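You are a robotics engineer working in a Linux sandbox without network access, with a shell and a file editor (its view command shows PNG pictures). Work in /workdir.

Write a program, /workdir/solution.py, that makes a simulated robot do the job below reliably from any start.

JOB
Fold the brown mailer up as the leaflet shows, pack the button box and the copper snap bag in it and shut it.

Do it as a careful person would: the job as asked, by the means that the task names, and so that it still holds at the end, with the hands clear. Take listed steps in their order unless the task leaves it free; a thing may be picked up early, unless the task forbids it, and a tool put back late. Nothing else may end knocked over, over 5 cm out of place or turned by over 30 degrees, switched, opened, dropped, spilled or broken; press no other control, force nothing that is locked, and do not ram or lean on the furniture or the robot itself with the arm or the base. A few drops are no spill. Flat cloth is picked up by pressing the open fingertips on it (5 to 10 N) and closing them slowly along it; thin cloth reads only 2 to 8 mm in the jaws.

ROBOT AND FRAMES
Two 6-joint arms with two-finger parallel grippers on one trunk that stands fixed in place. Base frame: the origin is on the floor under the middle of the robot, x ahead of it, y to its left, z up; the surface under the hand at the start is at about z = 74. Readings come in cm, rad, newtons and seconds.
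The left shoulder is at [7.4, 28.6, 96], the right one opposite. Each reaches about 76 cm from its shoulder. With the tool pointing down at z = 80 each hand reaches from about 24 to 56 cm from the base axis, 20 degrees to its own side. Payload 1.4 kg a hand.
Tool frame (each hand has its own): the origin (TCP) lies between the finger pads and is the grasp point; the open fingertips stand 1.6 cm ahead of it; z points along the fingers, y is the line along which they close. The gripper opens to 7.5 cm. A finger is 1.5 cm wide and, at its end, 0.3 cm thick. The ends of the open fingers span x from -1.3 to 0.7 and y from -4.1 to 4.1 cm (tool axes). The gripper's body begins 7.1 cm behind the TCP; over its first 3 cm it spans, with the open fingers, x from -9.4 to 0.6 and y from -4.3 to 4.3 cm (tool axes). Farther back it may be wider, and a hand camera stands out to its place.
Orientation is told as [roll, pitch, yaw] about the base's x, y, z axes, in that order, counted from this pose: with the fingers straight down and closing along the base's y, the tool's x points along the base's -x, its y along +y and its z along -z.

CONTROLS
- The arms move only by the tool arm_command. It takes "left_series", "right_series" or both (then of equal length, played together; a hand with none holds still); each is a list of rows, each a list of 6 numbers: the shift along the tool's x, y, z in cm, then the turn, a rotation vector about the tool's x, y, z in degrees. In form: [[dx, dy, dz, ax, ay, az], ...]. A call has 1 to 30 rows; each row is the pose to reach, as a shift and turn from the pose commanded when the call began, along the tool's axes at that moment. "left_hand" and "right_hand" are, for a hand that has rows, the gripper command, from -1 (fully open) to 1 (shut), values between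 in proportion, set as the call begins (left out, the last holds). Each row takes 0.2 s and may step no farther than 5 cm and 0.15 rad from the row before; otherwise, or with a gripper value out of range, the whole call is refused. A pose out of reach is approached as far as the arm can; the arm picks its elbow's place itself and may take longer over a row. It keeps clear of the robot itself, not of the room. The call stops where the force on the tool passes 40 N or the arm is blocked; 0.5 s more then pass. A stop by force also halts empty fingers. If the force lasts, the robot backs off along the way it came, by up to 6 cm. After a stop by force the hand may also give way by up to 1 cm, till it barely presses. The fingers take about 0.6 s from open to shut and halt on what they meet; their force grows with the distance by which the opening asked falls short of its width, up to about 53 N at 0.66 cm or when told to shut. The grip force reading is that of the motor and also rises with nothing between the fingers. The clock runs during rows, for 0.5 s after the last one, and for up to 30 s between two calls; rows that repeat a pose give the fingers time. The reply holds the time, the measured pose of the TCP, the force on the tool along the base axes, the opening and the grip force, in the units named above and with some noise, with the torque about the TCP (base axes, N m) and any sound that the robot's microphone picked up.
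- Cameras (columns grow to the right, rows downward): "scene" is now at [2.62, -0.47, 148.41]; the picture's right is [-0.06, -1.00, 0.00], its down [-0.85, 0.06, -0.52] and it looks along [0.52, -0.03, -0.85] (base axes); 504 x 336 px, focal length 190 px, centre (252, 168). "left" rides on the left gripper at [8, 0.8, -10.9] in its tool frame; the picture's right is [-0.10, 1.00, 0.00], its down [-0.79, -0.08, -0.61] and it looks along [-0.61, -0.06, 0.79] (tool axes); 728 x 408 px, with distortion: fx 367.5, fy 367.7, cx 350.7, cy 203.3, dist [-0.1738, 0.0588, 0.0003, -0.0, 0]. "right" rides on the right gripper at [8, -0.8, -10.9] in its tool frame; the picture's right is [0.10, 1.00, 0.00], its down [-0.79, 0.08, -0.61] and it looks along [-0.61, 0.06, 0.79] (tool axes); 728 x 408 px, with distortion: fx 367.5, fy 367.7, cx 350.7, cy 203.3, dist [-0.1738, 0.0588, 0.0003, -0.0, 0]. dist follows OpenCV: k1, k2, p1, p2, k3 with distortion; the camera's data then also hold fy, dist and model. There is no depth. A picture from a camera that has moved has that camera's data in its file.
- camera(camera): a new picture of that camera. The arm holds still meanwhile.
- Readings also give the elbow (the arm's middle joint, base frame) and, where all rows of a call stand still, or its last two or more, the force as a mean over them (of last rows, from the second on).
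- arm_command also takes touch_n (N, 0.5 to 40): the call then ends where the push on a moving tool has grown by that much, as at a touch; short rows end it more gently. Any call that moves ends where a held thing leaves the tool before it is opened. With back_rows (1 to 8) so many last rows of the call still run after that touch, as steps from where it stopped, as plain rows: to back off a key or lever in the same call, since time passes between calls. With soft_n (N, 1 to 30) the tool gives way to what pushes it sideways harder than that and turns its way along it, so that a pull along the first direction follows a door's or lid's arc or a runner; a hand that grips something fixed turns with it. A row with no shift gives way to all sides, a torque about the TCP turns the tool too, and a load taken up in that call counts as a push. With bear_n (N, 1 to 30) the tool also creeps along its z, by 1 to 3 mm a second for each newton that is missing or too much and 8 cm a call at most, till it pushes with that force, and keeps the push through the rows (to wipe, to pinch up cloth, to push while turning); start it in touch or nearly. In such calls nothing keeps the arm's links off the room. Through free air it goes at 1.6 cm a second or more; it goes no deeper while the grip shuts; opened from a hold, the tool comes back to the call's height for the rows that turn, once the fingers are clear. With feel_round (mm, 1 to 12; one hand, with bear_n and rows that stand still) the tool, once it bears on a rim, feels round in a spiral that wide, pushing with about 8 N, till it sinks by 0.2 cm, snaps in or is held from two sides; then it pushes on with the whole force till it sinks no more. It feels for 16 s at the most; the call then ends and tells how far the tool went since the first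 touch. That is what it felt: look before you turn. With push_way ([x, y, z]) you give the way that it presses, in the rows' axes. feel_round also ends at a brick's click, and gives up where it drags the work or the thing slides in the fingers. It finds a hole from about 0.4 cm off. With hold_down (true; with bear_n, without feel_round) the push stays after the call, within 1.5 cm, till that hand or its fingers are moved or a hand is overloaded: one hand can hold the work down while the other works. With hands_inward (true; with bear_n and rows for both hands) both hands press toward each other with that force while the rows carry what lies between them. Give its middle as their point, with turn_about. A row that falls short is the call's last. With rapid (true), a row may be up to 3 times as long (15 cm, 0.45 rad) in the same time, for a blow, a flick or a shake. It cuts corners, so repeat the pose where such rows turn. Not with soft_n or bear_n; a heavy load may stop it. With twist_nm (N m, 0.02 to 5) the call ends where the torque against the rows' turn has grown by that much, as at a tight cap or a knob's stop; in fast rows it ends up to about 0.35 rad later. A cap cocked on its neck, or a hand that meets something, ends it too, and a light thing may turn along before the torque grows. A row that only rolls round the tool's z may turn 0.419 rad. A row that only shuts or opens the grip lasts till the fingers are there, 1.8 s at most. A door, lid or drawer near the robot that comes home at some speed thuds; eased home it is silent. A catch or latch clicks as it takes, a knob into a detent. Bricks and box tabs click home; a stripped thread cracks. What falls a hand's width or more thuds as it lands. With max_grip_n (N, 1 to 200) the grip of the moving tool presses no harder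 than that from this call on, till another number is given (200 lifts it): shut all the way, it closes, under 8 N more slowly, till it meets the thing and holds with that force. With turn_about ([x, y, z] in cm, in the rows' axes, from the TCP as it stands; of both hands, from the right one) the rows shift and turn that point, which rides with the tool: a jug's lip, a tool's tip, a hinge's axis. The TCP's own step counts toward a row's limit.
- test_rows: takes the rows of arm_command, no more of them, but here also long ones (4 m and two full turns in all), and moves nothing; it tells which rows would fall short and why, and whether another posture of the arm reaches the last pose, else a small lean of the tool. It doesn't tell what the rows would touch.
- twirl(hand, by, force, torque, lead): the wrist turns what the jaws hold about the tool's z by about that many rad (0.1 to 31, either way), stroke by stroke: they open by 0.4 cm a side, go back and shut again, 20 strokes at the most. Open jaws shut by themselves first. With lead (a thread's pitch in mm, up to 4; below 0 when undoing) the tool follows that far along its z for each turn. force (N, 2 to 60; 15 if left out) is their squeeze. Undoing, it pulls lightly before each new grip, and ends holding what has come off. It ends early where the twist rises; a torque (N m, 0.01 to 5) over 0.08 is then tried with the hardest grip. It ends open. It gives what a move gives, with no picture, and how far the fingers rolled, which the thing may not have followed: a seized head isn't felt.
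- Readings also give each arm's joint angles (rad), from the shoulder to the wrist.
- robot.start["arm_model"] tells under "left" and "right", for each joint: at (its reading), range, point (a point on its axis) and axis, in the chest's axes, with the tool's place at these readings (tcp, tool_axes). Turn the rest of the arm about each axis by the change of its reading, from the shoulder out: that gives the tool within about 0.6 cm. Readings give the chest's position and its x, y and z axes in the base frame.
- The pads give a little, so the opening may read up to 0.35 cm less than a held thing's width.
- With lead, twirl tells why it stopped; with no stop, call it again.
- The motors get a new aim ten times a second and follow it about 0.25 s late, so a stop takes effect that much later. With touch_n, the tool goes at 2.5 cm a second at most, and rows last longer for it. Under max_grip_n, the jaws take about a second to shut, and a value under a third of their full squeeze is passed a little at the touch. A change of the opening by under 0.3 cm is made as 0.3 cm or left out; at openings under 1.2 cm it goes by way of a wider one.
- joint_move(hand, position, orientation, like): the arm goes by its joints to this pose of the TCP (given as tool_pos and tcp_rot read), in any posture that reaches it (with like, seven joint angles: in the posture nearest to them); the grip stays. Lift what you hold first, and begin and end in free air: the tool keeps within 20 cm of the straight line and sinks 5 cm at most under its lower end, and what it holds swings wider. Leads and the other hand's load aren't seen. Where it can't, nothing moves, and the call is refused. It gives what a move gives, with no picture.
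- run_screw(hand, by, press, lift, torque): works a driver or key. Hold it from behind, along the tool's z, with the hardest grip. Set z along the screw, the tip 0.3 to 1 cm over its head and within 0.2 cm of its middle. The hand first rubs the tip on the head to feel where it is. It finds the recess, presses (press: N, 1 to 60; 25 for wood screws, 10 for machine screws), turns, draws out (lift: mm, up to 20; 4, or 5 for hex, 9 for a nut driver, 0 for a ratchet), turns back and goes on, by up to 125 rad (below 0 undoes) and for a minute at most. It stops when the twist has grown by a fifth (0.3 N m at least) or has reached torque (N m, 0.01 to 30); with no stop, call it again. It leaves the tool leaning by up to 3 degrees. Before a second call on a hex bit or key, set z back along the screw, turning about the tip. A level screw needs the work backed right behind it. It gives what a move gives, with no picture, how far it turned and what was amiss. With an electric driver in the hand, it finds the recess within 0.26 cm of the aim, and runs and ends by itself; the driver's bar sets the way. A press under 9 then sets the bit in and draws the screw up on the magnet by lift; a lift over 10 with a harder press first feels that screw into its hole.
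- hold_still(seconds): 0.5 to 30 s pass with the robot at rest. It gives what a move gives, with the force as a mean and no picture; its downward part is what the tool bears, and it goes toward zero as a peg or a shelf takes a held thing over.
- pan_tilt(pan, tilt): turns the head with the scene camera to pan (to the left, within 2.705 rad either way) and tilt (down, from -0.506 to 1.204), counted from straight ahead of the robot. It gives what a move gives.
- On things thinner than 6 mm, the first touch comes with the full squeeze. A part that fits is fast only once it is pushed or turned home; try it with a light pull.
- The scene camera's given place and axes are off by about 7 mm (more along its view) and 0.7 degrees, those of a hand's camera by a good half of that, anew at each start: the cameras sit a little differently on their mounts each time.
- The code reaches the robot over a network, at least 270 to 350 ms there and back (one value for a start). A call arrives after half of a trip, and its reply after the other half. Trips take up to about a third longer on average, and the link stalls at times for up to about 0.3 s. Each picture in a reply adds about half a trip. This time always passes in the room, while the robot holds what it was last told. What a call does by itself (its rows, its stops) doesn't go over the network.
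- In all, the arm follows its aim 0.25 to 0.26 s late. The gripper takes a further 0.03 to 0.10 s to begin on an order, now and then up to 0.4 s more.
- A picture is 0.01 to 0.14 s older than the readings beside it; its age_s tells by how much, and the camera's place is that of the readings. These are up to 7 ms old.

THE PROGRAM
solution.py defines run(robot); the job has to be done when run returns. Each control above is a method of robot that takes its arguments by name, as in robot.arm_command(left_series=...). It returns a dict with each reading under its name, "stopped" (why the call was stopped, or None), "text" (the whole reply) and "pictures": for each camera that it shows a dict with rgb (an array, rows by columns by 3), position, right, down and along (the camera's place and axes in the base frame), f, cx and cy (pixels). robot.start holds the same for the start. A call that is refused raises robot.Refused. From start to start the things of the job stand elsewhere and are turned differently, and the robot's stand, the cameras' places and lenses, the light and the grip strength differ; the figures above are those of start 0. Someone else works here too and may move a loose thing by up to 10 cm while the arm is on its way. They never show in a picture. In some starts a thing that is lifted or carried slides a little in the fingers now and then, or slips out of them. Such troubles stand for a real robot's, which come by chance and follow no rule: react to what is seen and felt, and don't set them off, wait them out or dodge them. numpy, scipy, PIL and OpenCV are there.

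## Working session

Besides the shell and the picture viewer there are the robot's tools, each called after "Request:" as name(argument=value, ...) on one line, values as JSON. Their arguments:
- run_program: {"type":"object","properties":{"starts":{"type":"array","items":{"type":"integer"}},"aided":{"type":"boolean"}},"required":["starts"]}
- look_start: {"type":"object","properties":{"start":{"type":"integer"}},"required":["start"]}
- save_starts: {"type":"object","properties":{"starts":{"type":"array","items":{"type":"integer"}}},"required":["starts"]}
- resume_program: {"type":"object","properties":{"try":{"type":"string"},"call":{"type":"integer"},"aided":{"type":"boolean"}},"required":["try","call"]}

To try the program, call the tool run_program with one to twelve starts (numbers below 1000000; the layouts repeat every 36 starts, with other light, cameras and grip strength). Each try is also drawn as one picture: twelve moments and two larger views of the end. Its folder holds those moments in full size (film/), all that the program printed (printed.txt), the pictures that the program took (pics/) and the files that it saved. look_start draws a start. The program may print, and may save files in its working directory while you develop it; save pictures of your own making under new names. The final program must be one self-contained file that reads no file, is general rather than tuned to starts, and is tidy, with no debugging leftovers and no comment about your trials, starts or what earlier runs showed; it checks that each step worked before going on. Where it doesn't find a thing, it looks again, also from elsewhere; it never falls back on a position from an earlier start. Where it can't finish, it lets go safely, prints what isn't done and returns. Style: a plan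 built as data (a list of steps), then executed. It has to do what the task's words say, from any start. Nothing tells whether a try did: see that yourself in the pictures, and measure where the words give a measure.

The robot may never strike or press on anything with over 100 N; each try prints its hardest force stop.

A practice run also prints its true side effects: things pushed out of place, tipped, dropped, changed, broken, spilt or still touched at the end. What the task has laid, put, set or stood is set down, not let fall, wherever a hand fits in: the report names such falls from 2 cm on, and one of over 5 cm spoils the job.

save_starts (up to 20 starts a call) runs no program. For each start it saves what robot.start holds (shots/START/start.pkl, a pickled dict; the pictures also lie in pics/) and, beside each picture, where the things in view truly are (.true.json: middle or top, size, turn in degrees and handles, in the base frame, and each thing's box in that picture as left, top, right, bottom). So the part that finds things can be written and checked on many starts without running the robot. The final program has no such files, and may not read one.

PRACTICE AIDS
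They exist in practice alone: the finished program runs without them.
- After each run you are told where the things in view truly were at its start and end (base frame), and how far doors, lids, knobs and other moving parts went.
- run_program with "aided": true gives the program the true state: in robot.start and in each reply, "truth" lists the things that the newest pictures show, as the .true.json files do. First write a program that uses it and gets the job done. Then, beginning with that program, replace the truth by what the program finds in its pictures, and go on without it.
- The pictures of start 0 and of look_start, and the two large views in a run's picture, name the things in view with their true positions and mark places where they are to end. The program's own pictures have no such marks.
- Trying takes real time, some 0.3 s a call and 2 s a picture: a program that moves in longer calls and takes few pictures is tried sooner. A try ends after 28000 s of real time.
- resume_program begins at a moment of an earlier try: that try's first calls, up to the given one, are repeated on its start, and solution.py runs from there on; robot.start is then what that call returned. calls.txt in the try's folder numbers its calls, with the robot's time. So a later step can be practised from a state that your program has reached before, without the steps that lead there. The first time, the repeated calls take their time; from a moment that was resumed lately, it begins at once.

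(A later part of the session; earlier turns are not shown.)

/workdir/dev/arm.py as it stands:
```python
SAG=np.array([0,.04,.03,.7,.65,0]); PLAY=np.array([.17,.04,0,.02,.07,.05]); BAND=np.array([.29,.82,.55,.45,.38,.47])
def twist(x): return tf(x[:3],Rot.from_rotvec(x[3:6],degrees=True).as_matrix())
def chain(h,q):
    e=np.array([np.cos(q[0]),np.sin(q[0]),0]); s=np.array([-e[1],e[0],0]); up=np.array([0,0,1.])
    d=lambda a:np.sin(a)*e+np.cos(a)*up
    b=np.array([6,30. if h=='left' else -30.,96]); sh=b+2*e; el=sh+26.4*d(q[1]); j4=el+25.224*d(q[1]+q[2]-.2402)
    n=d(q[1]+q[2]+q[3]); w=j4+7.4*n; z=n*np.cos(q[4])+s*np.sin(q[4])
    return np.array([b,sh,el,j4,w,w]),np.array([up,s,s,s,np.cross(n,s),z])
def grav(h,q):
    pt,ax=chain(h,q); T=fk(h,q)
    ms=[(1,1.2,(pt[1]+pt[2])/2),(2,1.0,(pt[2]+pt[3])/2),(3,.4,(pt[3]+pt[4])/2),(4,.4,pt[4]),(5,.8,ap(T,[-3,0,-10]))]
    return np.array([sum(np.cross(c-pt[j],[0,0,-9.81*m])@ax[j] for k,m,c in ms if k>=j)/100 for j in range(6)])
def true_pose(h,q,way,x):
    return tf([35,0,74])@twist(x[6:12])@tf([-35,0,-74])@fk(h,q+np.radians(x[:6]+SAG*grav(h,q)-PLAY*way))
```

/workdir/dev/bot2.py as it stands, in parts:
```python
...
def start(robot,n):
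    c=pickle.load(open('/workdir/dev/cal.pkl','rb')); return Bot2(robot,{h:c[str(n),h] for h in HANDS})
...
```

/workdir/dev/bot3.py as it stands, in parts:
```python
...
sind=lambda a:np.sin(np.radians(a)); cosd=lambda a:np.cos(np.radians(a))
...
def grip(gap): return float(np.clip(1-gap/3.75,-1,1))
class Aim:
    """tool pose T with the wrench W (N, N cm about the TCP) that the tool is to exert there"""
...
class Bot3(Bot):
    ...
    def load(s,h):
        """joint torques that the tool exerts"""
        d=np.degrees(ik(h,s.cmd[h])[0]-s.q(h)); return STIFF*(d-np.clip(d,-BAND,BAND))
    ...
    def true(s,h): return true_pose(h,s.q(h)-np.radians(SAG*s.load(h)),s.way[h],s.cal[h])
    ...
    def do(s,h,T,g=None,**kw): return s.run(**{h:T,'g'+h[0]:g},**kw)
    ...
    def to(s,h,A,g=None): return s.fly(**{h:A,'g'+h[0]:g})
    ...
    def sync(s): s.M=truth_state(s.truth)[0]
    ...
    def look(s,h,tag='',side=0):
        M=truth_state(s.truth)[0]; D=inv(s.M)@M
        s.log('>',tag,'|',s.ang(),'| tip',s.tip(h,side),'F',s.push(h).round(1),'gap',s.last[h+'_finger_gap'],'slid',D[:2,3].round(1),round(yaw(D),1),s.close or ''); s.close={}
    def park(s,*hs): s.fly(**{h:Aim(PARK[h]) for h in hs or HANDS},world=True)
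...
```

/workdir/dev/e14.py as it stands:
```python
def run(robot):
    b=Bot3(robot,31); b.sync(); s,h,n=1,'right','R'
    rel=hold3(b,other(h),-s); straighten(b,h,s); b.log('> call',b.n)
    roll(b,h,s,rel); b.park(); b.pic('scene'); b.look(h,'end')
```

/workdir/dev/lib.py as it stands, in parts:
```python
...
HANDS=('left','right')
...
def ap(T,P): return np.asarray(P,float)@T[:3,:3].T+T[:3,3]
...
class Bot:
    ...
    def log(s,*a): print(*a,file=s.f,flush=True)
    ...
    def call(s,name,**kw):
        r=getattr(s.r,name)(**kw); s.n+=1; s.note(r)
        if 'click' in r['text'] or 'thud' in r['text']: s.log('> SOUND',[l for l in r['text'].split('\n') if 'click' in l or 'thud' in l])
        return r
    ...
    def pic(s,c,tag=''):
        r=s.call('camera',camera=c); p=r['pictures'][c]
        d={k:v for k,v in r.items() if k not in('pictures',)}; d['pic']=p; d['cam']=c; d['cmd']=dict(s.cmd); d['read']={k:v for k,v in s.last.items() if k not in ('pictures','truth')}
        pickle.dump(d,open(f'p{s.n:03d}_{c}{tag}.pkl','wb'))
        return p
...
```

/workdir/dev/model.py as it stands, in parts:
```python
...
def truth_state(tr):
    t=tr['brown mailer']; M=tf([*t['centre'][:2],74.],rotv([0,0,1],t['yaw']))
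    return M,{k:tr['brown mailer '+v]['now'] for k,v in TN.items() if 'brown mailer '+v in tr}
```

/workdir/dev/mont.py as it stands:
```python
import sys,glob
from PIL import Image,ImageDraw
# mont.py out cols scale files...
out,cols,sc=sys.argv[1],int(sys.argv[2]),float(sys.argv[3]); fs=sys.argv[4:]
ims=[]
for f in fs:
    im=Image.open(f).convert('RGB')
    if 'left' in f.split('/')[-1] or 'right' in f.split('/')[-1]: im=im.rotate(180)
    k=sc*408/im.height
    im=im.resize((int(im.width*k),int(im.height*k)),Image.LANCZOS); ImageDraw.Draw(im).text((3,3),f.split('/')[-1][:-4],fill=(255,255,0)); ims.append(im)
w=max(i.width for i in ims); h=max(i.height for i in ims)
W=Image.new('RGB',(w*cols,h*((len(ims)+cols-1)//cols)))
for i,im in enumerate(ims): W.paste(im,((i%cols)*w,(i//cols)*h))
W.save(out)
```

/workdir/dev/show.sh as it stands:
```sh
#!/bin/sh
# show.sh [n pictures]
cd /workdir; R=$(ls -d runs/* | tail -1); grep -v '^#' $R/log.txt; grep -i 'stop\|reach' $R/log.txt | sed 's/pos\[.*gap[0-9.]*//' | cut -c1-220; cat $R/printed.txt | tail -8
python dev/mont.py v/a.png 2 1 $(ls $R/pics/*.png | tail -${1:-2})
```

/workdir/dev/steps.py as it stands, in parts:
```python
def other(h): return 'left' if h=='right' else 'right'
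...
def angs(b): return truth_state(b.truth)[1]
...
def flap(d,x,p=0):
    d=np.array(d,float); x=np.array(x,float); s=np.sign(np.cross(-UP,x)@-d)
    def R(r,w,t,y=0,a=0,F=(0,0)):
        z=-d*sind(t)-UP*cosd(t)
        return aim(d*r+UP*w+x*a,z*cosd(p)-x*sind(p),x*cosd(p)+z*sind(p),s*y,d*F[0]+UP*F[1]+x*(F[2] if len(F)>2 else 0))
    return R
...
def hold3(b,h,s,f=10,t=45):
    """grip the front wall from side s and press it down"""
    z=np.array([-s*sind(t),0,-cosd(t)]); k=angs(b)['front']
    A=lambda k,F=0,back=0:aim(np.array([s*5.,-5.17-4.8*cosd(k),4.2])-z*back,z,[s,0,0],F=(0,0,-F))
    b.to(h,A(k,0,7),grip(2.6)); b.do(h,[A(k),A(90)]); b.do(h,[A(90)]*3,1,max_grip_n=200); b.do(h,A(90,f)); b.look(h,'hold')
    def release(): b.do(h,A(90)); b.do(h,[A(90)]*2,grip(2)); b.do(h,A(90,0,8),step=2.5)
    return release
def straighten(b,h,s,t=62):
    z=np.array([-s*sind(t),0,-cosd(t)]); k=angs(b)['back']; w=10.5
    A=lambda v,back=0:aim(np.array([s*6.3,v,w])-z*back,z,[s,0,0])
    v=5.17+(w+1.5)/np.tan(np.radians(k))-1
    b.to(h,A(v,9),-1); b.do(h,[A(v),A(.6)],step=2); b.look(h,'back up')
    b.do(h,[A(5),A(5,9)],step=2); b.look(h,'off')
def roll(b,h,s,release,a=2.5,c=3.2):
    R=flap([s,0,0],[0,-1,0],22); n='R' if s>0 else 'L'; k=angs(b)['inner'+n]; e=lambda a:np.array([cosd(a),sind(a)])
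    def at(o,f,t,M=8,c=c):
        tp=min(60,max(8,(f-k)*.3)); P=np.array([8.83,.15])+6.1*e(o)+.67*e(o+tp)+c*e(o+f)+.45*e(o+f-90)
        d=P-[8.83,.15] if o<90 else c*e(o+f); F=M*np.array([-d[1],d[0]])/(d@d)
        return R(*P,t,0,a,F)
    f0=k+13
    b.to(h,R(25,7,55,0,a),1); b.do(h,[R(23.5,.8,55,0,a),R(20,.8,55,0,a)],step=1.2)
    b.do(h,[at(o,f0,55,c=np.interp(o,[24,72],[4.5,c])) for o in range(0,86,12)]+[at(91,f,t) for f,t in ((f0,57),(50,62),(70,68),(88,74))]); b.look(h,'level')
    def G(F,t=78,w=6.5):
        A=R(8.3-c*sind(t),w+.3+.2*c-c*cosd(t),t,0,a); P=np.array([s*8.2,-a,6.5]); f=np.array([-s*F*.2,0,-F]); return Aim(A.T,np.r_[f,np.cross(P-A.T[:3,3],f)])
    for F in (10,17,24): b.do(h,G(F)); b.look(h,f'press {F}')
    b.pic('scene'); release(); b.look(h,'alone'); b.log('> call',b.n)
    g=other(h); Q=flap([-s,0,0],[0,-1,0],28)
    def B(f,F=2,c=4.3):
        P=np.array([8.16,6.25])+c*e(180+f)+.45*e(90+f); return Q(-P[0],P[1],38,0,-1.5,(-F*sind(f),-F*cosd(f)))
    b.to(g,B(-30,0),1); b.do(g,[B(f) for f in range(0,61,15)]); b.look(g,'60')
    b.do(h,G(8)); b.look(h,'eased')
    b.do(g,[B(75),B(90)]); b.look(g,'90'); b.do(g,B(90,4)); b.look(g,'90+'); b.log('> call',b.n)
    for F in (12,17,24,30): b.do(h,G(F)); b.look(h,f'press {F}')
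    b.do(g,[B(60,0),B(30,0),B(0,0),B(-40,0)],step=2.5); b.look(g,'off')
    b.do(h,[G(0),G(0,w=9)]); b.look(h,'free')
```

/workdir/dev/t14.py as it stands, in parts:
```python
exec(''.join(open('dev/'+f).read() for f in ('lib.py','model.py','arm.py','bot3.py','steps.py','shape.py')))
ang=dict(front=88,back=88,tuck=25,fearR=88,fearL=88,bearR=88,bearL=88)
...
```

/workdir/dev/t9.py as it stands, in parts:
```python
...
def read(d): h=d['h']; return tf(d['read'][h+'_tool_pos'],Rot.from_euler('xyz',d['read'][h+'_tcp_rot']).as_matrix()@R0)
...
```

```bash
sh /workdir/dev/show.sh 2 | cut -c1-300 | tail -n +9
```

```text
> alone | front=90 back=79 tuck=25 outerR=90 topR=77 innerR=35 bearR=97 fearR=90 bearL=79 fearL=91 | tip [ 4.79 -2.89  6.79] F [ -0.5  -2.6 -23.6] gap 0.0 slid [-0.2 -0.1] -0.0 {'finger/front': -1.6}
> call 19
> 60 | front=90 back=80 tuck=25 outerR=90 topR=77 innerR=76 bearR=95 fearR=90 bearL=79 fearL=91 | tip [5.39 0.5  2.33] F [ 3.5  2.1 -2.4] gap 0.0 slid [-0.2 -0.1] -0.0 {'hands': np.float64(1.2)}
> eased | front=88 back=80 tuck=25 outerR=90 topR=77 innerR=76 bearR=93 fearR=90 bearL=79 fearL=91 | tip [ 4.88 -2.69  6.69] F [ 0.8 -0.7 -4.8] gap 0.0 slid [-0.2 -0.1] -0.0 {'finger/front': 0.6, 'hands': np.float64(1.2)}
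> 90 | front=88 back=81 tuck=25 outerR=89 topR=77 innerR=92 bearR=89 fearR=89 bearL=79 fearL=91 | tip [7.37 1.58 1.9 ] F [ 4.6  1.8 -2.8] gap 0.0 slid [0.4 0.7] -5.0 {'hands': np.float64(0.3)}
> 90+ | front=88 back=81 tuck=25 outerR=89 topR=77 innerR=94 bearR=89 fearR=89 bearL=79 fearL=91 | tip [8.41 1.69 2.62] F [ 2.8 -0.4  0. ] gap 0.0 slid [1.2 1.8] -14.0 {'hands': np.float64(0.4)}
> call 24
> press 12 | front=88 back=81 tuck=25 outerR=89 topR=77 innerR=93 bearR=89 fearR=89 bearL=79 fearL=91 | tip [ 5.09 -2.69  6.8 ] F [ -0.9  -0.5 -10.9] gap 0.0 slid [1.2 1.8] -14.0 {'hands': np.float64(0.4)}
> press 17 | front=88 back=81 tuck=25 outerR=89 topR=77 innerR=93 bearR=89 fearR=89 bearL=79 fearL=91 | tip [ 5.12 -2.78  6.77] F [ -2.6  -0.9 -16. ] gap 0.0 slid [1.2 1.8] -14.0 {'hands': np.float64(0.4)}
> press 24 | front=88 back=81 tuck=25 outerR=89 topR=77 innerR=93 bearR=89 fearR=89 bearL=79 fearL=91 | tip [ 5.06 -2.81  6.82] F [ -3.1  -1.8 -22.9] gap 0.0 slid [1.2 1.8] -14.0 {'hands': np.float64(0.4)}
> press 30 | front=88 back=81 tuck=25 outerR=89 topR=77 innerR=93 bearR=89 fearR=89 bearL=79 fearL=91 | tip [ 5.04 -2.95  6.58] F [ -3.3  -2.8 -28.7] gap 0.0 slid [1.3 1.8] -14.0 {'hands': np.float64(0.4)}
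> off | front=88 back=81 tuck=25 outerR=89 topR=78 innerR=92 bearR=89 fearR=89 bearL=79 fearL=91 | tip [5.15 1.49 9.06] F [-1.1 -0.8  0.7] gap 0.0 slid [1.2 1.8] -14.0 {'hands': np.float64(0.3), 'body/tuck': 0.1}
> free | front=87 back=81 tuck=25 outerR=52 topR=46 innerR=54 bearR=79 fearR=86 bearL=79 fearL=91 | tip [ 5.15 -2.72  9.27] F [ 0.1 -0.2 -0.5] gap 0.0 slid [0.8 2.1] -15.0 
> end | front=87 back=81 tuck=25 outerR=52 topR=46 innerR=54 bearR=79 fearR=85 bearL=79 fearL=91 | tip [ 38.07 -13.89  21.56] F [ 0.1 -0.3  0.3] gap 0.0 slid [0.9 2.1] -14.0 {'body/tuck': -0.6, 'finger/tuck': -0.1}
```

```bash
cd /workdir/dev; python - <<'E'
s=open('steps.py').read()
s=s.replace("((f0,57),(50,62),(70,68),(88,74))","((f0,55),(50,55),(70,53),(90,52),(105,50))")
s=s.replace("    for F in (10,17,24): b.do(h,G(F)); b.look(h,f'press {F}')\n    b.pic('scene'); release()","    for F in (10,20): b.do(h,G(F,50)); b.look(h,f'press {F}')\n    release()")
s=s[:s.index("    b.do(h,G(8)); b.look(h,'eased')")]
s+='''    b.do(g,[B(75),B(90)]); b.look(g,'90'); b.do(g,B(90,4)); b.look(g,'90+'); b.log('> call',b.n)
    for F,t in ((20,60),(24,70),(28,80)): b.do(h,G(F,t)); b.look(h,f'press {F}')
    b.do(g,B(90,8)); b.look(g,'90++')
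    b.do(g,[B(60,0),B(30,0),B(0,0),B(-40,0)],step=2.5); b.look(g,'off')
    b.do(h,[G(0),G(0,w=9)]); b.look(h,'free')
'''
s=s.replace("A=R(8.3-c*sind(t),w+.3+.2*c-c*cosd(t),t,0,a)","A=R(8.5-c*sind(t)-(.3+.2*c)*cosd(t),w+(.3+.2*c)*sind(t)-c*cosd(t),t,0,a)").replace("def roll(b,h,s,release,a=2.5,c=3.2)","def roll(b,h,s,release,a=3,c=2.8)").replace("P[1],38,0,-1.5","P[1],38,0,-2.2")
open('steps.py','w').write(s)
E
sh mk.sh lib.py model.py arm.py shape.py bot3.py steps.py e14.py
```

```text
(no output)
```

Request:
resume_program(try="045_start31", call=133, aided=true)

```text
start 31: the program ran to its end; ended at 421 s after 30 calls; force stops 0; side effects: none; picture: runs/059_start31/film.png
truly, at the start (base frame, cm): brown mailer middle [46.1, 10.5, 74.1], turned 17.0 degrees; button box middle [44.4, -37.6, 74.9], turned -140.0 degrees; brown mailer inside top [46.0, 10.9, 74.3], turned 17.0 degrees; copper snap bag middle [41.7, 44.8, 74.9], turned 41.0 degrees; knurled mast rod middle [31.5, -51.0, 81.0], turned -90.0 degrees; plain mast rod middle [31.5, -56.5, 81.0], turned -90.0 degrees; teal thread cone middle [41.5, -49.2, 79.6], turned 120.0 degrees; peg block middle [31.5, -56.0, 75.2], turned -90.0 degrees; brown mailer left lid wing middle [31.8, 23.1, 74.1], turned to 0.0 degrees (shut 90.0, open 0.0); orange thread cone middle [41.5, -58.5, 79.6], turned -20.0 degrees; brown mailer left back ear middle [33.5, 15.0, 74.1], turned to 0.0 degrees (shut 90.0, open 0.0); black thumb nut middle [31.5, -61.5, 76.1], turned -90.0 degrees; brown mailer lid middle [41.3, 26.0, 74.1], turned to -0.0 degrees (shut 90.0, open 0.0); brown mailer tuck flap middle [39.1, 33.3, 74.1], turned to -0.0 degrees (shut 90.0, open 0.0); purple thread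 cone middle [51.0, -49.2, 79.6], turned 50.0 degrees; brown mailer back wall middle [43.7, 18.3, 74.1], turned to -0.0 degrees (shut 90.0, open 0.0)
truly, at the end (base frame, cm): brown mailer middle [43.1, -1.1, 74.1], turned -105.0 degrees; button box middle [44.4, -37.6, 74.9], turned -140.0 degrees; brown mailer inside top [43.5, -1.2, 74.3], turned -105.0 degrees; copper snap bag middle [41.7, 44.8, 74.9], turned 41.0 degrees; knurled mast rod middle [31.5, -51.0, 81.0], turned -90.0 degrees; plain mast rod middle [31.5, -56.5, 81.0], turned -90.0 degrees; teal thread cone middle [41.5, -49.2, 79.6], turned 120.0 degrees; peg block middle [31.5, -56.0, 75.2], turned -90.0 degrees; orange thread cone middle [41.5, -58.5, 79.6], turned -20.0 degrees; black thumb nut middle [31.5, -61.5, 76.1], turned -90.0 degrees; purple thread cone middle [51.0, -49.2, 79.6], turned 50.0 degrees; brown mailer right wall top middle [39.9, -13.3, 79.3], turned to 45.9 degrees (shut 90.0, open 0.0); brown mailer right inner wall middle [40.6, -10.7, 81.1], turned to 53.0 degrees (shut 90.0, open 0.0); brown mailer right lid wing middle [48.1, -12.7, 84.9], turned to -0.3 degrees (shut 90.0, open 0.0); brown mailer right outer wall middle [40.4, -11.5, 76.6], turned to 51.6 degrees (shut 90.0, open 0.0); yellow thread cone middle [51.0, -58.5, 79.6], turned -90.0 degrees
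truly, parts that move: brown mailer left lid wing turns from 90 (shut) to 0 (open) degrees: 0 at the start, -0.3 to 0 on the way, -0.3 at the end; brown mailer left back ear turns from 90 (shut) to 0 (open) degrees: 0 at the start, 0 to 78.7 on the way, 78.6 at the end; brown mailer lid turns from 90 (shut) to 0 (open) degrees: -0 at the start, -1.9 to 0.6 on the way, -1.3 at the end; brown mailer tuck flap turns from 90 (shut) to 0 (open) degrees: -0 at the start, -0 to 25.1 on the way, 25.1 at the end; brown mailer back wall turns from 90 (shut) to 0 (open) degrees: -0 at the start, -0 to 92.7 on the way, 80.4 at the end; brown mailer right inner wall turns from 90 (shut) to 0 (open) degrees: 18.6 at the start, 18.6 to 92.9 on the way, 53 at the end; brown mailer right wall top turns from 90 (shut) to 0 (open) degrees: -1 at the start, -1 to 78.9 on the way, 45.9 at the end; brown mailer right front ear turns from 90 (shut) to 0 (open) degrees: 85.4 at the start, 85.4 to 90.2 on the way, 85.4 at the end
```

```bash
sh /workdir/dev/show.sh 1 | cut -c1-300 | tail -n +5
```

```text
> level | front=90 back=78 tuck=25 outerR=90 topR=35 innerR=79 bearR=90 fearR=90 bearL=79 fearL=90 | tip [ 5.72 -3.33  6.06] F [-0.6  0.9 -3. ] gap 0.0 slid [-0.1 -0.2] -0.0 
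> press 10 | front=90 back=78 tuck=25 outerR=90 topR=52 innerR=65 bearR=91 fearR=90 bearL=79 fearL=90 | tip [ 5.37 -3.27  5.82] F [ -1.7   0.4 -10.2] gap 0.0 slid [-0.1 -0.2] -0.0 {'finger/front': 0.3}
> press 20 | front=90 back=78 tuck=25 outerR=90 topR=64 innerR=58 bearR=93 fearR=90 bearL=79 fearL=90 | tip [ 5.21 -3.58  5.56] F [ -1.5  -1.2 -18.2] gap 0.0 slid [-0.1 -0.2] -0.0 {'finger/front': 0.3}
> alone | front=90 back=79 tuck=25 outerR=90 topR=76 innerR=45 bearR=97 fearR=90 bearL=79 fearL=90 | tip [ 5.13 -3.67  5.48] F [ -0.8  -1.3 -17.8] gap 0.0 slid [-0.2 -0.2] -0.0 {'finger/front': -1.6}
> call 17
> 60 | front=90 back=80 lid=-2 tuck=25 outerR=90 topR=76 innerR=75 bearR=94 fearR=90 bearL=79 fearL=90 | tip [5.35 1.43 2.12] F [ 2.5  1.4 -1.7] gap 0.0 slid [-0.1  0. ] -1.0 {'body/tuck': 0.1, 'body/lid': 0.4}
> 90 | front=89 back=80 lid=-2 tuck=25 outerR=90 topR=76 innerR=89 bearR=93 fearR=90 bearL=79 fearL=90 | tip [7.32 2.65 1.93] F [ 3.3  0.4 -1. ] gap 0.0 slid [0.4 0.7] -7.0 {'body/lid': 0.2, 'hands': np.float64(1.0)}
> 90+ | front=88 back=81 tuck=25 outerR=90 topR=77 innerR=93 bearR=91 fearR=89 bearL=79 fearL=90 | tip [8.27 2.53 2.47] F [ 1.8 -1.5  1.6] gap 0.0 slid [1.  1.4] -11.0 {'body/lid': 0.2, 'hands': np.float64(1.0)}
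> call 21
> press 20 | front=88 back=81 tuck=25 outerR=89 topR=78 innerR=92 bearR=89 fearR=89 bearL=79 fearL=90 | tip [ 4.92 -3.8   5.84] F [  1.4  -1.8 -16.2] gap 0.0 slid [1.2 1.6] -13.0 {'finger/front': 0.4, 'hands': np.float64(0.9)}
> press 24 | front=88 back=81 tuck=25 outerR=89 topR=78 innerR=92 bearR=89 fearR=89 bearL=79 fearL=90 | tip [ 4.89 -3.99  6.31] F [  1.7  -2.4 -20.7] gap 0.0 slid [1.3 1.7] -14.0 {'finger/front': 0.4, 'hands': np.float64(0.9)}
LIMIT  right [99.   63.33 33.01 -1.97 31.14 45.29]
> press 28 | front=88 back=81 tuck=25 outerR=89 topR=78 innerR=92 bearR=89 fearR=89 bearL=79 fearL=90 | tip [ 5.03 -3.92  6.55] F [  1.4  -2.1 -24.6] gap 0.0 slid [1.4 1.8] -15.0 {'finger/front': 0.4, 'hands': np.float64(0.9)}
> 90++ | front=88 back=81 tuck=25 outerR=89 topR=78 innerR=92 bearR=89 fearR=89 bearL=79 fearL=90 | tip [9.34 2.8  4.02] F [ 4.3 -1.7  1.7] gap 0.0 slid [1.5 1.9] -16.0 {'body/lid': -0.0, 'hands': np.float64(0.9)}
> off | front=88 back=82 tuck=25 outerR=89 topR=79 innerR=90 bearR=89 fearR=89 bearL=79 fearL=90 | tip [5.15 2.17 9.12] F [-0.6 -0.4  0.5] gap 0.0 slid [1.5 1.9] -16.0 {'body/lid': 0.1, 'hands': np.float64(1.4), 'body/tuck': 0.1}
LIMIT  right [99.   63.83 31.5  -0.99 31.29 45.94]
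> free | front=87 back=80 tuck=25 outerR=52 topR=46 innerR=53 bearR=79 fearR=85 bearL=79 fearL=90 | tip [ 5.62 -3.26  9.43] F [-0.1  0.1 -0.2] gap 0.0 slid [1.  2.3] -16.0 {'finger/front': 0.4}
> end | front=87 back=80 tuck=25 outerR=52 topR=46 innerR=53 bearR=79 fearR=85 bearL=79 fearL=90 | tip [ 37.9  -13.9   21.59] F [-0.1 -0.4  1.1] gap 0.0 slid [1.1 2.3] -16.0 {'finger/tuck': -0.1, 'body/tuck': -0.7}
```

```bash
cd /workdir/dev; cat > e16.py <<'E'
def run(robot):
    b=Bot3(robot,31); b.sync()
    Q=flap([-1,0,0],[0,-1,0],28)
    b.do('left',[Q(-4,2.5,38,0,-2.2),Q(-2,2,45,0,0)]); b.pic('left'); b.look('left','x')
    for k,t in b.truth.items():
        if 'right' in k or k=='brown mailer': b.log('>',t)
E
touch nojm; sh mk.sh lib.py model.py arm.py shape.py bot3.py steps.py e16.py; tail -32 ../runs/059_start31/calls.txt | cut -c1-100 | head -24 | tail -8
```

```text
148 384.9 s arm_command
149 386.4 s arm_command
150 388.2 s arm_command
151 395.7 s arm_command
152 398.0 s arm_command
153 399.4 s arm_command
154 400.5 s arm_command
155 401.9 s arm_command
```

Request:
resume_program(try="059_start31", call=157, aided=true)

```text
start 31: the program ran to its end; ended at 408 s after 2 calls; force stops 0; side effects: order box right roll is still touched; picture: runs/060_start31/film.png
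truly, at the start (base frame, cm): brown mailer middle [46.1, 10.5, 74.1], turned 17.0 degrees; button box middle [44.4, -37.6, 74.9], turned -140.0 degrees; brown mailer inside top [46.0, 10.9, 74.3], turned 17.0 degrees; copper snap bag middle [41.7, 44.8, 74.9], turned 41.0 degrees; knurled mast rod middle [31.5, -51.0, 81.0], turned -90.0 degrees; plain mast rod middle [31.5, -56.5, 81.0], turned -90.0 degrees; teal thread cone middle [41.5, -49.2, 79.6], turned 120.0 degrees; peg block middle [31.5, -56.0, 75.2], turned -90.0 degrees; brown mailer left lid wing middle [31.8, 23.1, 74.1], turned to 0.0 degrees (shut 90.0, open 0.0); orange thread cone middle [41.5, -58.5, 79.6], turned -20.0 degrees; brown mailer left back ear middle [33.5, 15.0, 74.1], turned to 0.0 degrees (shut 90.0, open 0.0); black thumb nut middle [31.5, -61.5, 76.1], turned -90.0 degrees; brown mailer lid middle [41.3, 26.0, 74.1], turned to -0.0 degrees (shut 90.0, open 0.0); brown mailer tuck flap middle [39.1, 33.3, 74.1], turned to -0.0 degrees (shut 90.0, open 0.0); purple thread cone middle [51.0, -49.2, 79.6], turned 50.0 degrees; brown mailer back wall middle [43.7, 18.3, 74.1], turned to -0.0 degrees (shut 90.0, open 0.0)
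truly, at the end (base frame, cm): brown mailer middle [42.6, -1.4, 74.2], turned -104.0 degrees; button box middle [44.4, -37.6, 74.9], turned -140.0 degrees; brown mailer inside top [43.0, -1.5, 74.3], turned -104.0 degrees; brown mailer right front ear middle [37.6, -8.9, 77.1], turned to 89.3 degrees (shut 90.0, open 0.0); brown mailer right wall top middle [40.5, -9.7, 80.3], turned to 79.1 degrees (shut 90.0, open 0.0); brown mailer right inner wall middle [40.7, -8.8, 77.5], turned to 90.2 degrees (shut 90.0, open 0.0); brown mailer front wall middle [37.5, -0.1, 77.2], turned to 88.1 degrees (shut 90.0, open 0.0); brown mailer right outer wall middle [40.4, -10.0, 77.2], turned to 89.0 degrees (shut 90.0, open 0.0); brown mailer back wall middle [48.0, -2.8, 77.2], turned to 81.5 degrees (shut 90.0, open 0.0); brown mailer right back ear middle [43.8, -10.5, 77.4], turned to 89.2 degrees (shut 90.0, open 0.0); brown mailer lid middle [49.3, -3.1, 85.1], turned to -1.4 degrees (shut 90.0, open 0.0); brown mailer left front ear middle [41.8, 7.6, 77.1], turned to 89.9 degrees (shut 90.0, open 0.0); brown mailer right lid wing middle [46.9, -12.7, 85.1], turned to 0.4 degrees (shut 90.0, open 0.0); brown mailer left outer wall middle [45.5, 10.1, 74.2], turned to 0.1 degrees (shut 90.0, open 0.0); brown mailer tuck flap middle [49.4, -3.1, 92.6], turned to 25.1 degrees (shut 90.0, open 0.0); brown mailer left wall top middle [46.3, 13.4, 74.2], turned to -0.1 degrees (shut 90.0, open 0.0)
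truly, parts that move: brown mailer left lid wing turns from 90 (shut) to 0 (open) degrees: 0 at the start, -0.3 to 0 on the way, -0.3 at the end; brown mailer left back ear turns from 90 (shut) to 0 (open) degrees: 0 at the start, 0 to 78.7 on the way, 78.7 at the end; brown mailer lid turns from 90 (shut) to 0 (open) degrees: -0 at the start, -1.9 to 0.6 on the way, -1.4 at the end; brown mailer tuck flap turns from 90 (shut) to 0 (open) degrees: -0 at the start, -0 to 25.1 on the way, 25.1 at the end; brown mailer back wall turns from 90 (shut) to 0 (open) degrees: -0 at the start, -0 to 92.7 on the way, 81.5 at the end; brown mailer right inner wall turns from 90 (shut) to 0 (open) degrees: 18.6 at the start, 18.6 to 92.9 on the way, 90.2 at the end; brown mailer right wall top turns from 90 (shut) to 0 (open) degrees: -1 at the start, -1 to 79.1 on the way, 79.1 at the end; brown mailer right front ear turns from 90 (shut) to 0 (open) degrees: 85.4 at the start, 85.4 to 90.2 on the way, 89.3 at the end
```

```bash
rm /workdir/dev/nojm; sh /workdir/dev/show.sh 1 | cut -c1-330; ls /workdir/runs/060_start31/pics
```

```text
> x | front=88 back=81 tuck=25 outerR=89 topR=79 innerR=90 bearR=89 fearR=89 bearL=79 fearL=90 | tip [3.66 0.4  3.43] F [-2.9 -0.2  0. ] gap 0.0 slid [0. 0.] -0.0 {'body/lid': 0.1, 'wrist/tuck': -0.0, 'body/front': -0.3, 'body/fearL': 0.1}
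> {'name': 'brown mailer', 'centre': [42.6, -1.4, 74.2], 'size': [17.6, 10.3, 0.3], 'yaw': -104.0, 'tilt': 0, 'foot_top_z': [74.0, 74.3]}
> {'name': 'brown mailer right inner wall', 'centre': [40.7, -8.9, 77.5], 'handles': [[40.9, -8.4, 75.3]], 'moves': 'turns', 'axis': [-0.97, 0.24, 0.0], 'pivot': [40.6, -9.4, 80.4], 'now': 90.4, 'shut_open': [90.0, 0.0]}
> {'name': 'brown mailer right back ear', 'centre': [43.8, -10.5, 77.4], 'handles': [[42.1, -10.1, 77.2]], 'moves': 'turns', 'axis': [-0.14, 0.04, -0.99], 'pivot': [46.0, -11.0, 77.2], 'now': 89.2, 'shut_open': [90.0, 0.0]}
> {'name': 'brown mailer right outer wall', 'centre': [40.4, -10.0, 77.2], 'moves': 'turns', 'axis': [-0.97, 0.24, 0.0], 'pivot': [40.5, -10.0, 74.1], 'now': 89.0, 'shut_open': [90.0, 0.0]}
> {'name': 'brown mailer right wall top', 'centre': [40.5, -9.7, 80.3], 'moves': 'turns', 'axis': [-0.97, 0.24, 0.0], 'pivot': [40.4, -10.1, 80.2], 'now': 79.0, 'shut_open': [90.0, 0.0]}
> {'name': 'brown mailer right front ear', 'centre': [37.6, -8.9, 77.1], 'handles': [[39.3, -9.4, 76.8]], 'moves': 'turns', 'axis': [-0.03, 0.01, 1.0], 'pivot': [35.4, -8.4, 77.3], 'now': 89.3, 'shut_open': [90.0, 0.0]}
> {'name': 'brown mailer right lid wing', 'centre': [46.9, -12.7, 85.1], 'handles': [[46.5, -14.9, 86.1]], 'moves': 'turns', 'axis': [-0.17, 0.04, -0.99], 'pivot': [47.4, -10.6, 85.0], 'now': 0.4, 'shut_open': [90.0, 0.0]}
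205_left.json
205_left.png
```

View /workdir/runs/060_start31/pics/205_left.png

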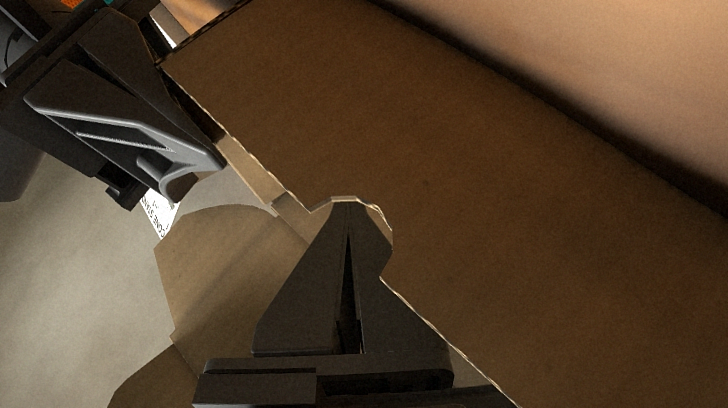

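```bash
cd /workdir/dev; cat cam.py; cat > t15.py <<'E'
exec(open('lib.py').read()); exec(open('model.py').read())
import json,glob
exec(open('cam.py').read().split('if __name__')[0])
out=[]
for n in range(36):
    S=pickle.load(open(f'../shots/{n}/start.pkl','rb')); tr={t['name']:t for t in json.load(open(f'../shots/{n}/pics/000_scene.true.json'))}
    M=truth_state(tr)[0]
    for c in HANDS:
        p=S['pictures'][c]
        for s in (1,-1):
            P=ap(M,[s*21.6,0,.3]); d=P-p['position']; z=d@p['along']; x,y=d@p['right']/z,d@p['down']/z
            if z>0 and abs(x)<.7 and abs(y)<.4: out.append((z,n,c,s))
out.sort(); print(out[:6]); ims=[]
for z,n,c,s in out[:4]:
    S=pickle.load(open(f'../shots/{n}/start.pkl','rb')); tr={t['name']:t for t in json.load(open(f'../shots/{n}/pics/000_scene.true.json'))}
    M=truth_state(tr)[0]; p=S['pictures'][c]
    u,v=np.meshgrid(np.arange(18,25,.025),np.arange(-8,8,.025)); P=ap(M,np.c_[s*u.ravel(),v.ravel(),np.full(u.size,.3)])
    d=P-p['position']; z=d@p['along']; x,y=d@p['right']/z,d@p['down']/z; r2=x*x+y*y; k=1+p['dist'][0]*r2+p['dist'][1]*r2*r2
    ims.append(cv2.remap(p['rgb'][...,::-1].copy(),(p['cx']+p['f']*x*k).reshape(u.shape).astype('f4'),(p['cy']+p['fy']*y*k).reshape(u.shape).astype('f4'),cv2.INTER_CUBIC))
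cv2.imwrite('../v/a.png',np.hstack(ims))
E
python t15.py
```

```text
def camT(p): return tf(p['position'],np.column_stack([p['right'],p['down'],p['along']]))
def camK(p): return np.array([[p['f'],0,p['cx']],[0,p.get('fy',p['f']),p['cy']],[0,0,1.]]),np.array(p.get('dist',np.zeros(5)),float)
def proj(p,P,T=None):
    T=camT(p) if T is None else T
    Q=ap(inv(T),np.atleast_2d(P)); K,D=camK(p); x=Q[:,:2]/Q[:,2:]; r2=(x*x).sum(1,keepdims=True)
    x=x*(1+D[0]*r2+D[1]*r2*r2); return x*[K[0,0],K[1,1]]+K[:2,2]
def rays(p,uv):
    K,D=camK(p); x=cv2.undistortPointsIter(np.array(uv,float).reshape(-1,1,2),K,D,None,None,(3,30,1e-9)).reshape(-1,2); return np.c_[x,np.ones(len(x))]
def ortho(p,T,o,ex,ey,xr,yr,s):
    X,Y=np.meshgrid(np.arange(*xr,1/s),np.arange(*yr,1/s)); P=np.array(o)+X.reshape(-1,1)*ex+Y.reshape(-1,1)*ey
    uv=proj(p,P,T).astype(np.float32).reshape(*X.shape,2)
    return cv2.remap(p['rgb'],uv[...,0],uv[...,1],cv2.INTER_CUBIC)Traceback (most recent call last):
  File "/workdir/dev/t15.py", line 6, in <module>
    S=pickle.load(open(f'../shots/{n}/start.pkl','rb')); tr={t['name']:t for t in json.load(open(f'../shots/{n}/pics/000_scene.true.json'))}
                                                             ~^^^^^^^^
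TypeError: string indices must be integers, not 'str'
```

View /workdir/v/a.png

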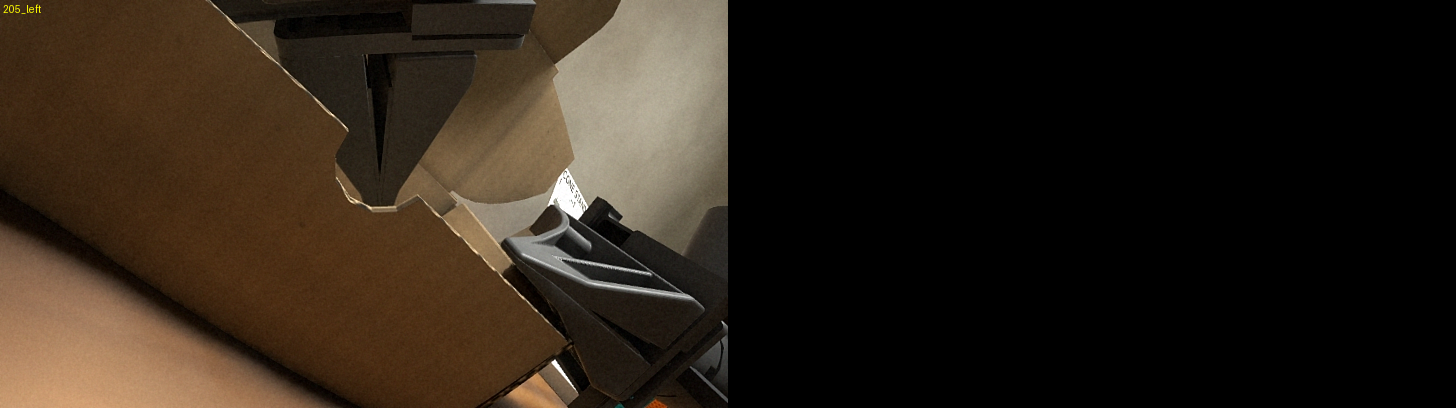

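```bash
cd /workdir/dev; sed -i "s/json.load(open(f'..\/shots\/{n}\/pics\/000_scene.true.json'))/json.load(open(f'..\/shots\/{n}\/pics\/000_scene.true.json'))['things']/" t15.py; python t15.py
```

```text
[(np.float64(33.677671994604346), 1, 'right', -1), (np.float64(33.872585331941956), 33, 'left', -1), (np.float64(34.68987627328422), 18, 'left', -1), (np.float64(34.713851481827476), 2, 'right', 1), (np.float64(35.8872852783148), 12, 'left', 1), (np.float64(36.0075254979482), 3, 'right', 1)]
```

View /workdir/v/a.png

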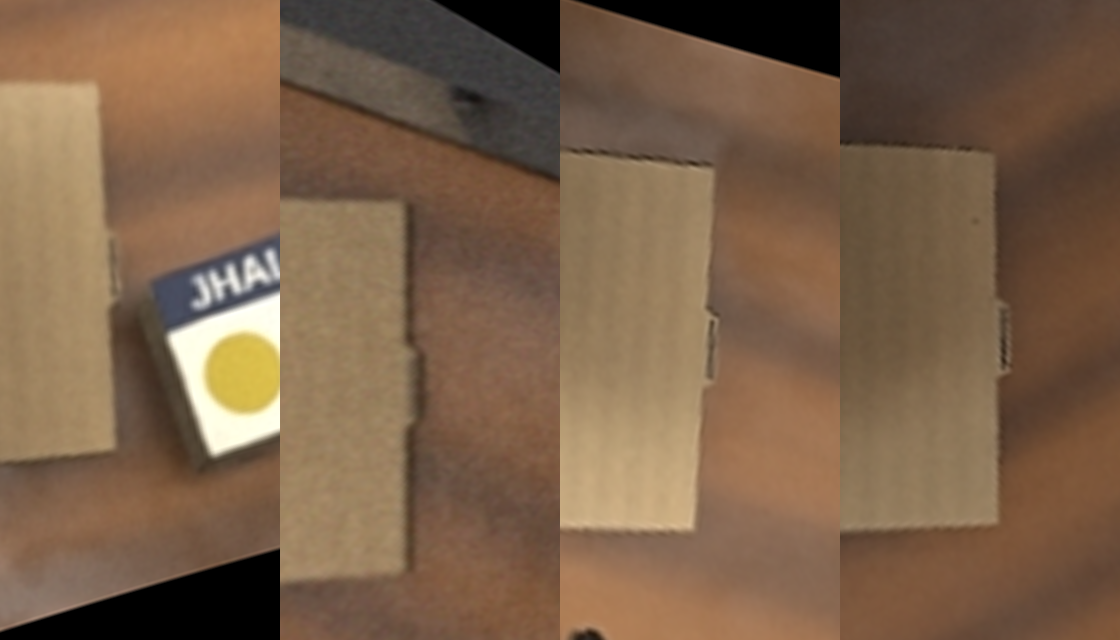

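```bash
cd /workdir/dev; python - <<'E'
s=open('steps.py').read(); s=s[:s.index('def roll(')]
s+='''def crease(b,h,s,a=1,c=2.4):
    R=flap([s,0,0],[0,-1,0],22); n='R' if s>0 else 'L'; k=angs(b)['inner'+n]; e=lambda a:np.array([cosd(a),sind(a)])
    def at(o,f,t,M=8,c=c):
        tp=min(60,max(8,(f-k)*.4)); P=np.array([8.83,.15])+6.1*e(o)+.67*e(o+tp)+c*e(o+f)+.45*e(o+f-90)
        d=P-[8.83,.15] if o<90 else c*e(o+f); F=M*np.array([-d[1],d[0]])/(d@d)
        return R(*P,t,0,a,F)
    f0=k+13
    b.to(h,R(25,7,55,0,a),1); b.do(h,[R(23.5,.8,55,0,a),R(20,.8,55,0,a)],step=1.2)
    b.do(h,[at(o,f0,55,c=np.interp(o,[24,72],[4.5,c])) for o in range(0,86,12)]+[at(91,f,55) for f in (f0,50,70,90,105)]); b.look(h,'level')
    def G(F,t=55,w=6.5,du=0):
        A=R(8.5+du-c*sind(t)-(.3+.2*c)*cosd(t),w+(.3+.2*c)*sind(t)-c*cosd(t),t,0,a); P=np.array([s*8.2,-a,6.5]); f=np.array([-s*F*.2,0,-F]); return Aim(A.T,np.r_[f,np.cross(P-A.T[:3,3],f)])
    for F in (12,22): b.do(h,G(F)); b.look(h,f'press {F}')
    b.call('hold_still',seconds=4); b.look(h,'held')
    b.do(h,[G(0),G(0,w=8,du=2),G(0,w=10,du=6)]); b.look(h,'free')
def roll(b,h,s,a=.8):
    R=flap([s,0,0],[0,-1,0],31); n='R' if s>0 else 'L'; e=lambda a:np.array([cosd(a),sind(a)]); o0=angs(b)['outer'+n]
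    def at(o,t,gap,rho=4.8,f=0,back=0,down=0):
        P=np.array([8.83,.15])+rho*e(o)+.2*e(o-90)+back*e(90-t); return R(*P,t,-gap/2,a,f*e(o+90)-[0,down])
    b.do(h,at(o0-8,126-o0,5,back=6),grip(5),step=2.5)
    b.do(h,[at(o0-8,126-o0,5)]+[at(o,118-o,5,f=2) for o in np.linspace(o0,91,5)]); b.look(h,'upright',s)
    b.do(h,at(91,-12,5,4.3,f=1)); b.look(h,'38 down',s)
    b.do(h,[at(91,-10,3.6,3.3,f=1)]*2,grip(3.6),max_grip_n=15); b.look(h,'54 down',s)
    b.do(h,[at(90,-5,2.3,2.6)]*2,grip(2.3)); b.look(h,'70 down',s)
    b.do(h,[at(90,0,1,2.6)]*4,1); b.look(h,'shut',s); b.log('> call',b.n)
    b.do(h,[at(90,0,1,2.6)]*4,1,max_grip_n=30); b.look(h,'shut 30',s)
    b.do(h,at(90,0,1,2.6,down=15)); b.look(h,'down',s)
    for t in (-6,-12,-18): b.do(h,at(90,t,1,2.6,down=15)); b.look(h,f'rock {t}',s)
    b.do(h,at(90,0,1,2.6)); b.do(h,[at(90,0,1,2.6)]*2,grip(3),max_grip_n=200); b.look(h,'open',s); b.do(h,at(90,0,1,2.6,back=7),step=2.5)
'''
open('steps.py','w').write(s)
E
cat > e14.py <<'E'
def run(robot):
    b=Bot3(robot,31); b.sync(); s,h,n=1,'right','R'
    rel=hold3(b,other(h),-s); straighten(b,h,s); crease(b,h,s); b.log('> call',b.n)
    roll(b,h,s); rel(); b.park(); b.pic('scene'); b.look(h,'end')
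E
sh mk.sh lib.py model.py arm.py shape.py bot3.py steps.py e14.py
```

```text
(no output)
```

Request:
resume_program(try="045_start31", call=133, aided=true)

```text
start 31: the program ran to its end; ended at 430 s after 35 calls; force stops 0; side effects: none; picture: runs/061_start31/film.png
truly, at the start (base frame, cm): brown mailer middle [46.1, 10.5, 74.1], turned 17.0 degrees; button box middle [44.4, -37.6, 74.9], turned -140.0 degrees; brown mailer inside top [46.0, 10.9, 74.3], turned 17.0 degrees; copper snap bag middle [41.7, 44.8, 74.9], turned 41.0 degrees; knurled mast rod middle [31.5, -51.0, 81.0], turned -90.0 degrees; plain mast rod middle [31.5, -56.5, 81.0], turned -90.0 degrees; teal thread cone middle [41.5, -49.2, 79.6], turned 120.0 degrees; peg block middle [31.5, -56.0, 75.2], turned -90.0 degrees; brown mailer left lid wing middle [31.8, 23.1, 74.1], turned to 0.0 degrees (shut 90.0, open 0.0); orange thread cone middle [41.5, -58.5, 79.6], turned -20.0 degrees; brown mailer left back ear middle [33.5, 15.0, 74.1], turned to 0.0 degrees (shut 90.0, open 0.0); black thumb nut middle [31.5, -61.5, 76.1], turned -90.0 degrees; brown mailer lid middle [41.3, 26.0, 74.1], turned to -0.0 degrees (shut 90.0, open 0.0); brown mailer tuck flap middle [39.1, 33.3, 74.1], turned to -0.0 degrees (shut 90.0, open 0.0); purple thread cone middle [51.0, -49.2, 79.6], turned 50.0 degrees; brown mailer back wall middle [43.7, 18.3, 74.1], turned to -0.0 degrees (shut 90.0, open 0.0)
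truly, at the end (base frame, cm): brown mailer middle [35.5, -15.8, 79.1], turned -118.0 degrees; button box middle [44.4, -37.6, 74.9], turned -140.0 degrees; brown mailer inside top [35.7, -15.9, 78.8], turned -118.0 degrees; copper snap bag middle [41.7, 44.8, 74.9], turned 41.0 degrees; brown mailer right wall top middle [34.0, -29.2, 80.5], turned to 41.9 degrees (shut 90.0, open 0.0); brown mailer right front ear middle [33.4, -24.5, 83.4], turned to 85.5 degrees (shut 90.0, open 0.0); knurled mast rod middle [31.5, -51.0, 81.0], turned -90.0 degrees; brown mailer right outer wall middle [32.5, -26.3, 79.8], turned to 52.5 degrees (shut 90.0, open 0.0); brown mailer right inner wall middle [36.3, -27.2, 80.7], turned to 69.8 degrees (shut 90.0, open 0.0); plain mast rod middle [31.5, -56.5, 81.0], turned -90.0 degrees; teal thread cone middle [41.5, -49.2, 79.6], turned 120.0 degrees; brown mailer front wall middle [36.7, -16.5, 85.5], turned to 78.3 degrees (shut 90.0, open 0.0); brown mailer right lid wing middle [41.7, -30.4, 74.2], turned to 0.4 degrees (shut 90.0, open 0.0); peg block middle [31.5, -56.0, 75.2], turned -90.0 degrees; orange thread cone middle [41.5, -58.5, 79.6], turned -20.0 degrees; black thumb nut middle [31.5, -61.5, 76.1], turned -90.0 degrees
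truly, parts that move: brown mailer left lid wing turns from 90 (shut) to 0 (open) degrees: 0 at the start, -0.3 to 0 on the way, -0.3 at the end; brown mailer left back ear turns from 90 (shut) to 0 (open) degrees: 0 at the start, 0 to 78.7 on the way, 78.5 at the end; brown mailer lid turns from 90 (shut) to 0 (open) degrees: -0 at the start, -1.4 to 0.5 on the way, 0.4 at the end; brown mailer tuck flap turns from 90 (shut) to 0 (open) degrees: -0 at the start, -0 to 25.1 on the way, 25.1 at the end; brown mailer back wall turns from 90 (shut) to 0 (open) degrees: -0 at the start, -0 to 92.5 on the way, 78.9 at the end; brown mailer right inner wall turns from 90 (shut) to 0 (open) degrees: 18.6 at the start, 18.6 to 119.7 on the way, 69.8 at the end; brown mailer right wall top turns from 90 (shut) to 0 (open) degrees: -1 at the start, -1 to 75.5 on the way, 41.9 at the end; brown mailer right front ear turns from 90 (shut) to 0 (open) degrees: 85.4 at the start, 85.4 to 90.2 on the way, 85.5 at the end
```

```bash
sh /workdir/dev/show.sh 1 | cut -c1-260 | tail -n +4 | sed 's/tuck=25 //; s/bearL=79 fearL=9.//'
```

```text
> level | front=90 back=78 outerR=90 topR=35 innerR=78 bearR=90 fearR=90  | tip [ 6.09 -1.49  6.17] F [-0.8  1.2 -3.6] gap 0.0 slid [-0.1 -0.2] -0.0 
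> press 12 | front=90 back=78 outerR=90 topR=54 innerR=64 bearR=91 fearR=90  | tip [ 5.8  -1.41  6.15] F [ -2.2  -0.  -12.5] gap 0.0 slid [-0.1 -0.2] -0.0 
> press 22 | front=90 back=78 outerR=90 topR=67 innerR=60 bearR=94 fearR=90  | tip [ 5.67 -1.77  5.75] F [ -2.4  -1.6 -21.4] gap 0.0 slid [-0.1 -0.2] -0.0 
> held | front=90 back=79 outerR=90 topR=76 innerR=47 bearR=97 fearR=90  | tip [ 5.6  -1.75  5.74] F [ -1.8  -1.8 -21. ] gap 0.0 slid [-0.1 -0.2] -0.0 
> free | front=90 back=79 outerR=50 topR=42 innerR=39 bearR=79 fearR=86  | tip [11.87 -0.86  9.46] F [ 2.4 -1.1  2. ] gap 0.0 slid [-0.1 -0.2] -0.0 
> call 16
> upright | front=90 back=77 outerR=90 topR=44 innerR=43 bearR=91 fearR=90  | tip [ 4.5  -0.7   7.48] F [-2.4  0.9 -2.7] gap 4.97 slid [-0.1 -0.2] -0.0 
> 38 down | front=90 back=77 outerR=90 topR=62 innerR=70 bearR=94 fearR=90  | tip [ 4.12 -0.42  3.78] F [-0.6 -0.8  0.9] gap 4.99 slid [-0.1 -0.2] -0.0 
> 54 down | front=90 back=77 outerR=90 topR=67 innerR=78 bearR=95 fearR=90  | tip [ 5.21 -0.36  3.36] F [-1.2  0.2 -2.5] gap 3.92 slid [-0.1 -0.2] -0.0 
> 70 down | front=90 back=77 outerR=90 topR=63 innerR=97 bearR=93 fearR=90  | tip [ 6.74 -0.28  3.83] F [0. 0. 0.] gap 2.16 slid [-0.1 -0.2] -0.0 
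> shut | front=90 back=78 outerR=90 topR=62 innerR=110 bearR=90 fearR=90  | tip [ 7.57 -0.25  3.79] F [-0.3  0.2 -1. ] gap 1.23 slid [-0.2 -0.2] -0.0 
> call 22
> shut 30 | front=90 back=78 outerR=90 topR=60 innerR=119 bearR=90 fearR=90  | tip [ 7.88 -0.24  3.75] F [-0.2  0.  -0.4] gap 0.84 slid [-0.2 -0.2] -0.0 
> down | front=90 back=79 outerR=90 topR=60 innerR=120 bearR=90 fearR=90  | tip [ 7.76 -0.22  3.69] F [ -0.5   0.6 -18.1] gap 0.84 slid [-0.2 -0.2] -0.0 
> rock -6 | front=90 back=79 outerR=90 topR=60 innerR=119 bearR=90 fearR=90  | tip [ 7.67 -0.16  3.63] F [  0.1  -0.1 -13.4] gap 0.95 slid [-0.2 -0.2] -0.0 
> rock -12 | front=90 back=79 outerR=90 topR=61 innerR=119 bearR=90 fearR=90  | tip [ 7.64 -0.12  3.59] F [ -0.3  -0.1 -13.3] gap 1.21 slid [-0.2 -0.1] -0.0 
> rock -18 | front=90 back=79 outerR=90 topR=62 innerR=118 bearR=90 fearR=90  | tip [ 7.68 -0.44  3.23] F [0. 0. 0.] gap 1.34 slid [-0.2 -0.1] -0.0 {'finger/front': 0.6, 'hands': np.float64(1.7)}
> open | front=90 back=80 outerR=90 topR=60 innerR=111 bearR=89 fearR=90  | tip [ 6.86 -2.19  0.31] F [ 2.3 -3.  10.6] gap 3.04 slid [-0.  -0.6] -1.0 
> end | front=78 back=79 outerR=52 topR=42 innerR=70 bearR=79 fearR=86 bearL=78 fearL=92 | tip [ 39.08 -14.58  20.28] F [ -3.3   4.4 -18.7] gap 2.97 slid [15.7 -5.6] -29.0 {'finger/front': -1.0}
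#21 t403.3  r  stopped in row 2 (right hand): the held thing left the tool; the commanded pose 
#27 t414.2  r   right hand out of reach, approached as far as the arm can: row 2 (row 2: the arm would meet the other arm; short by 0.6 cm and 0.035 rad)
```

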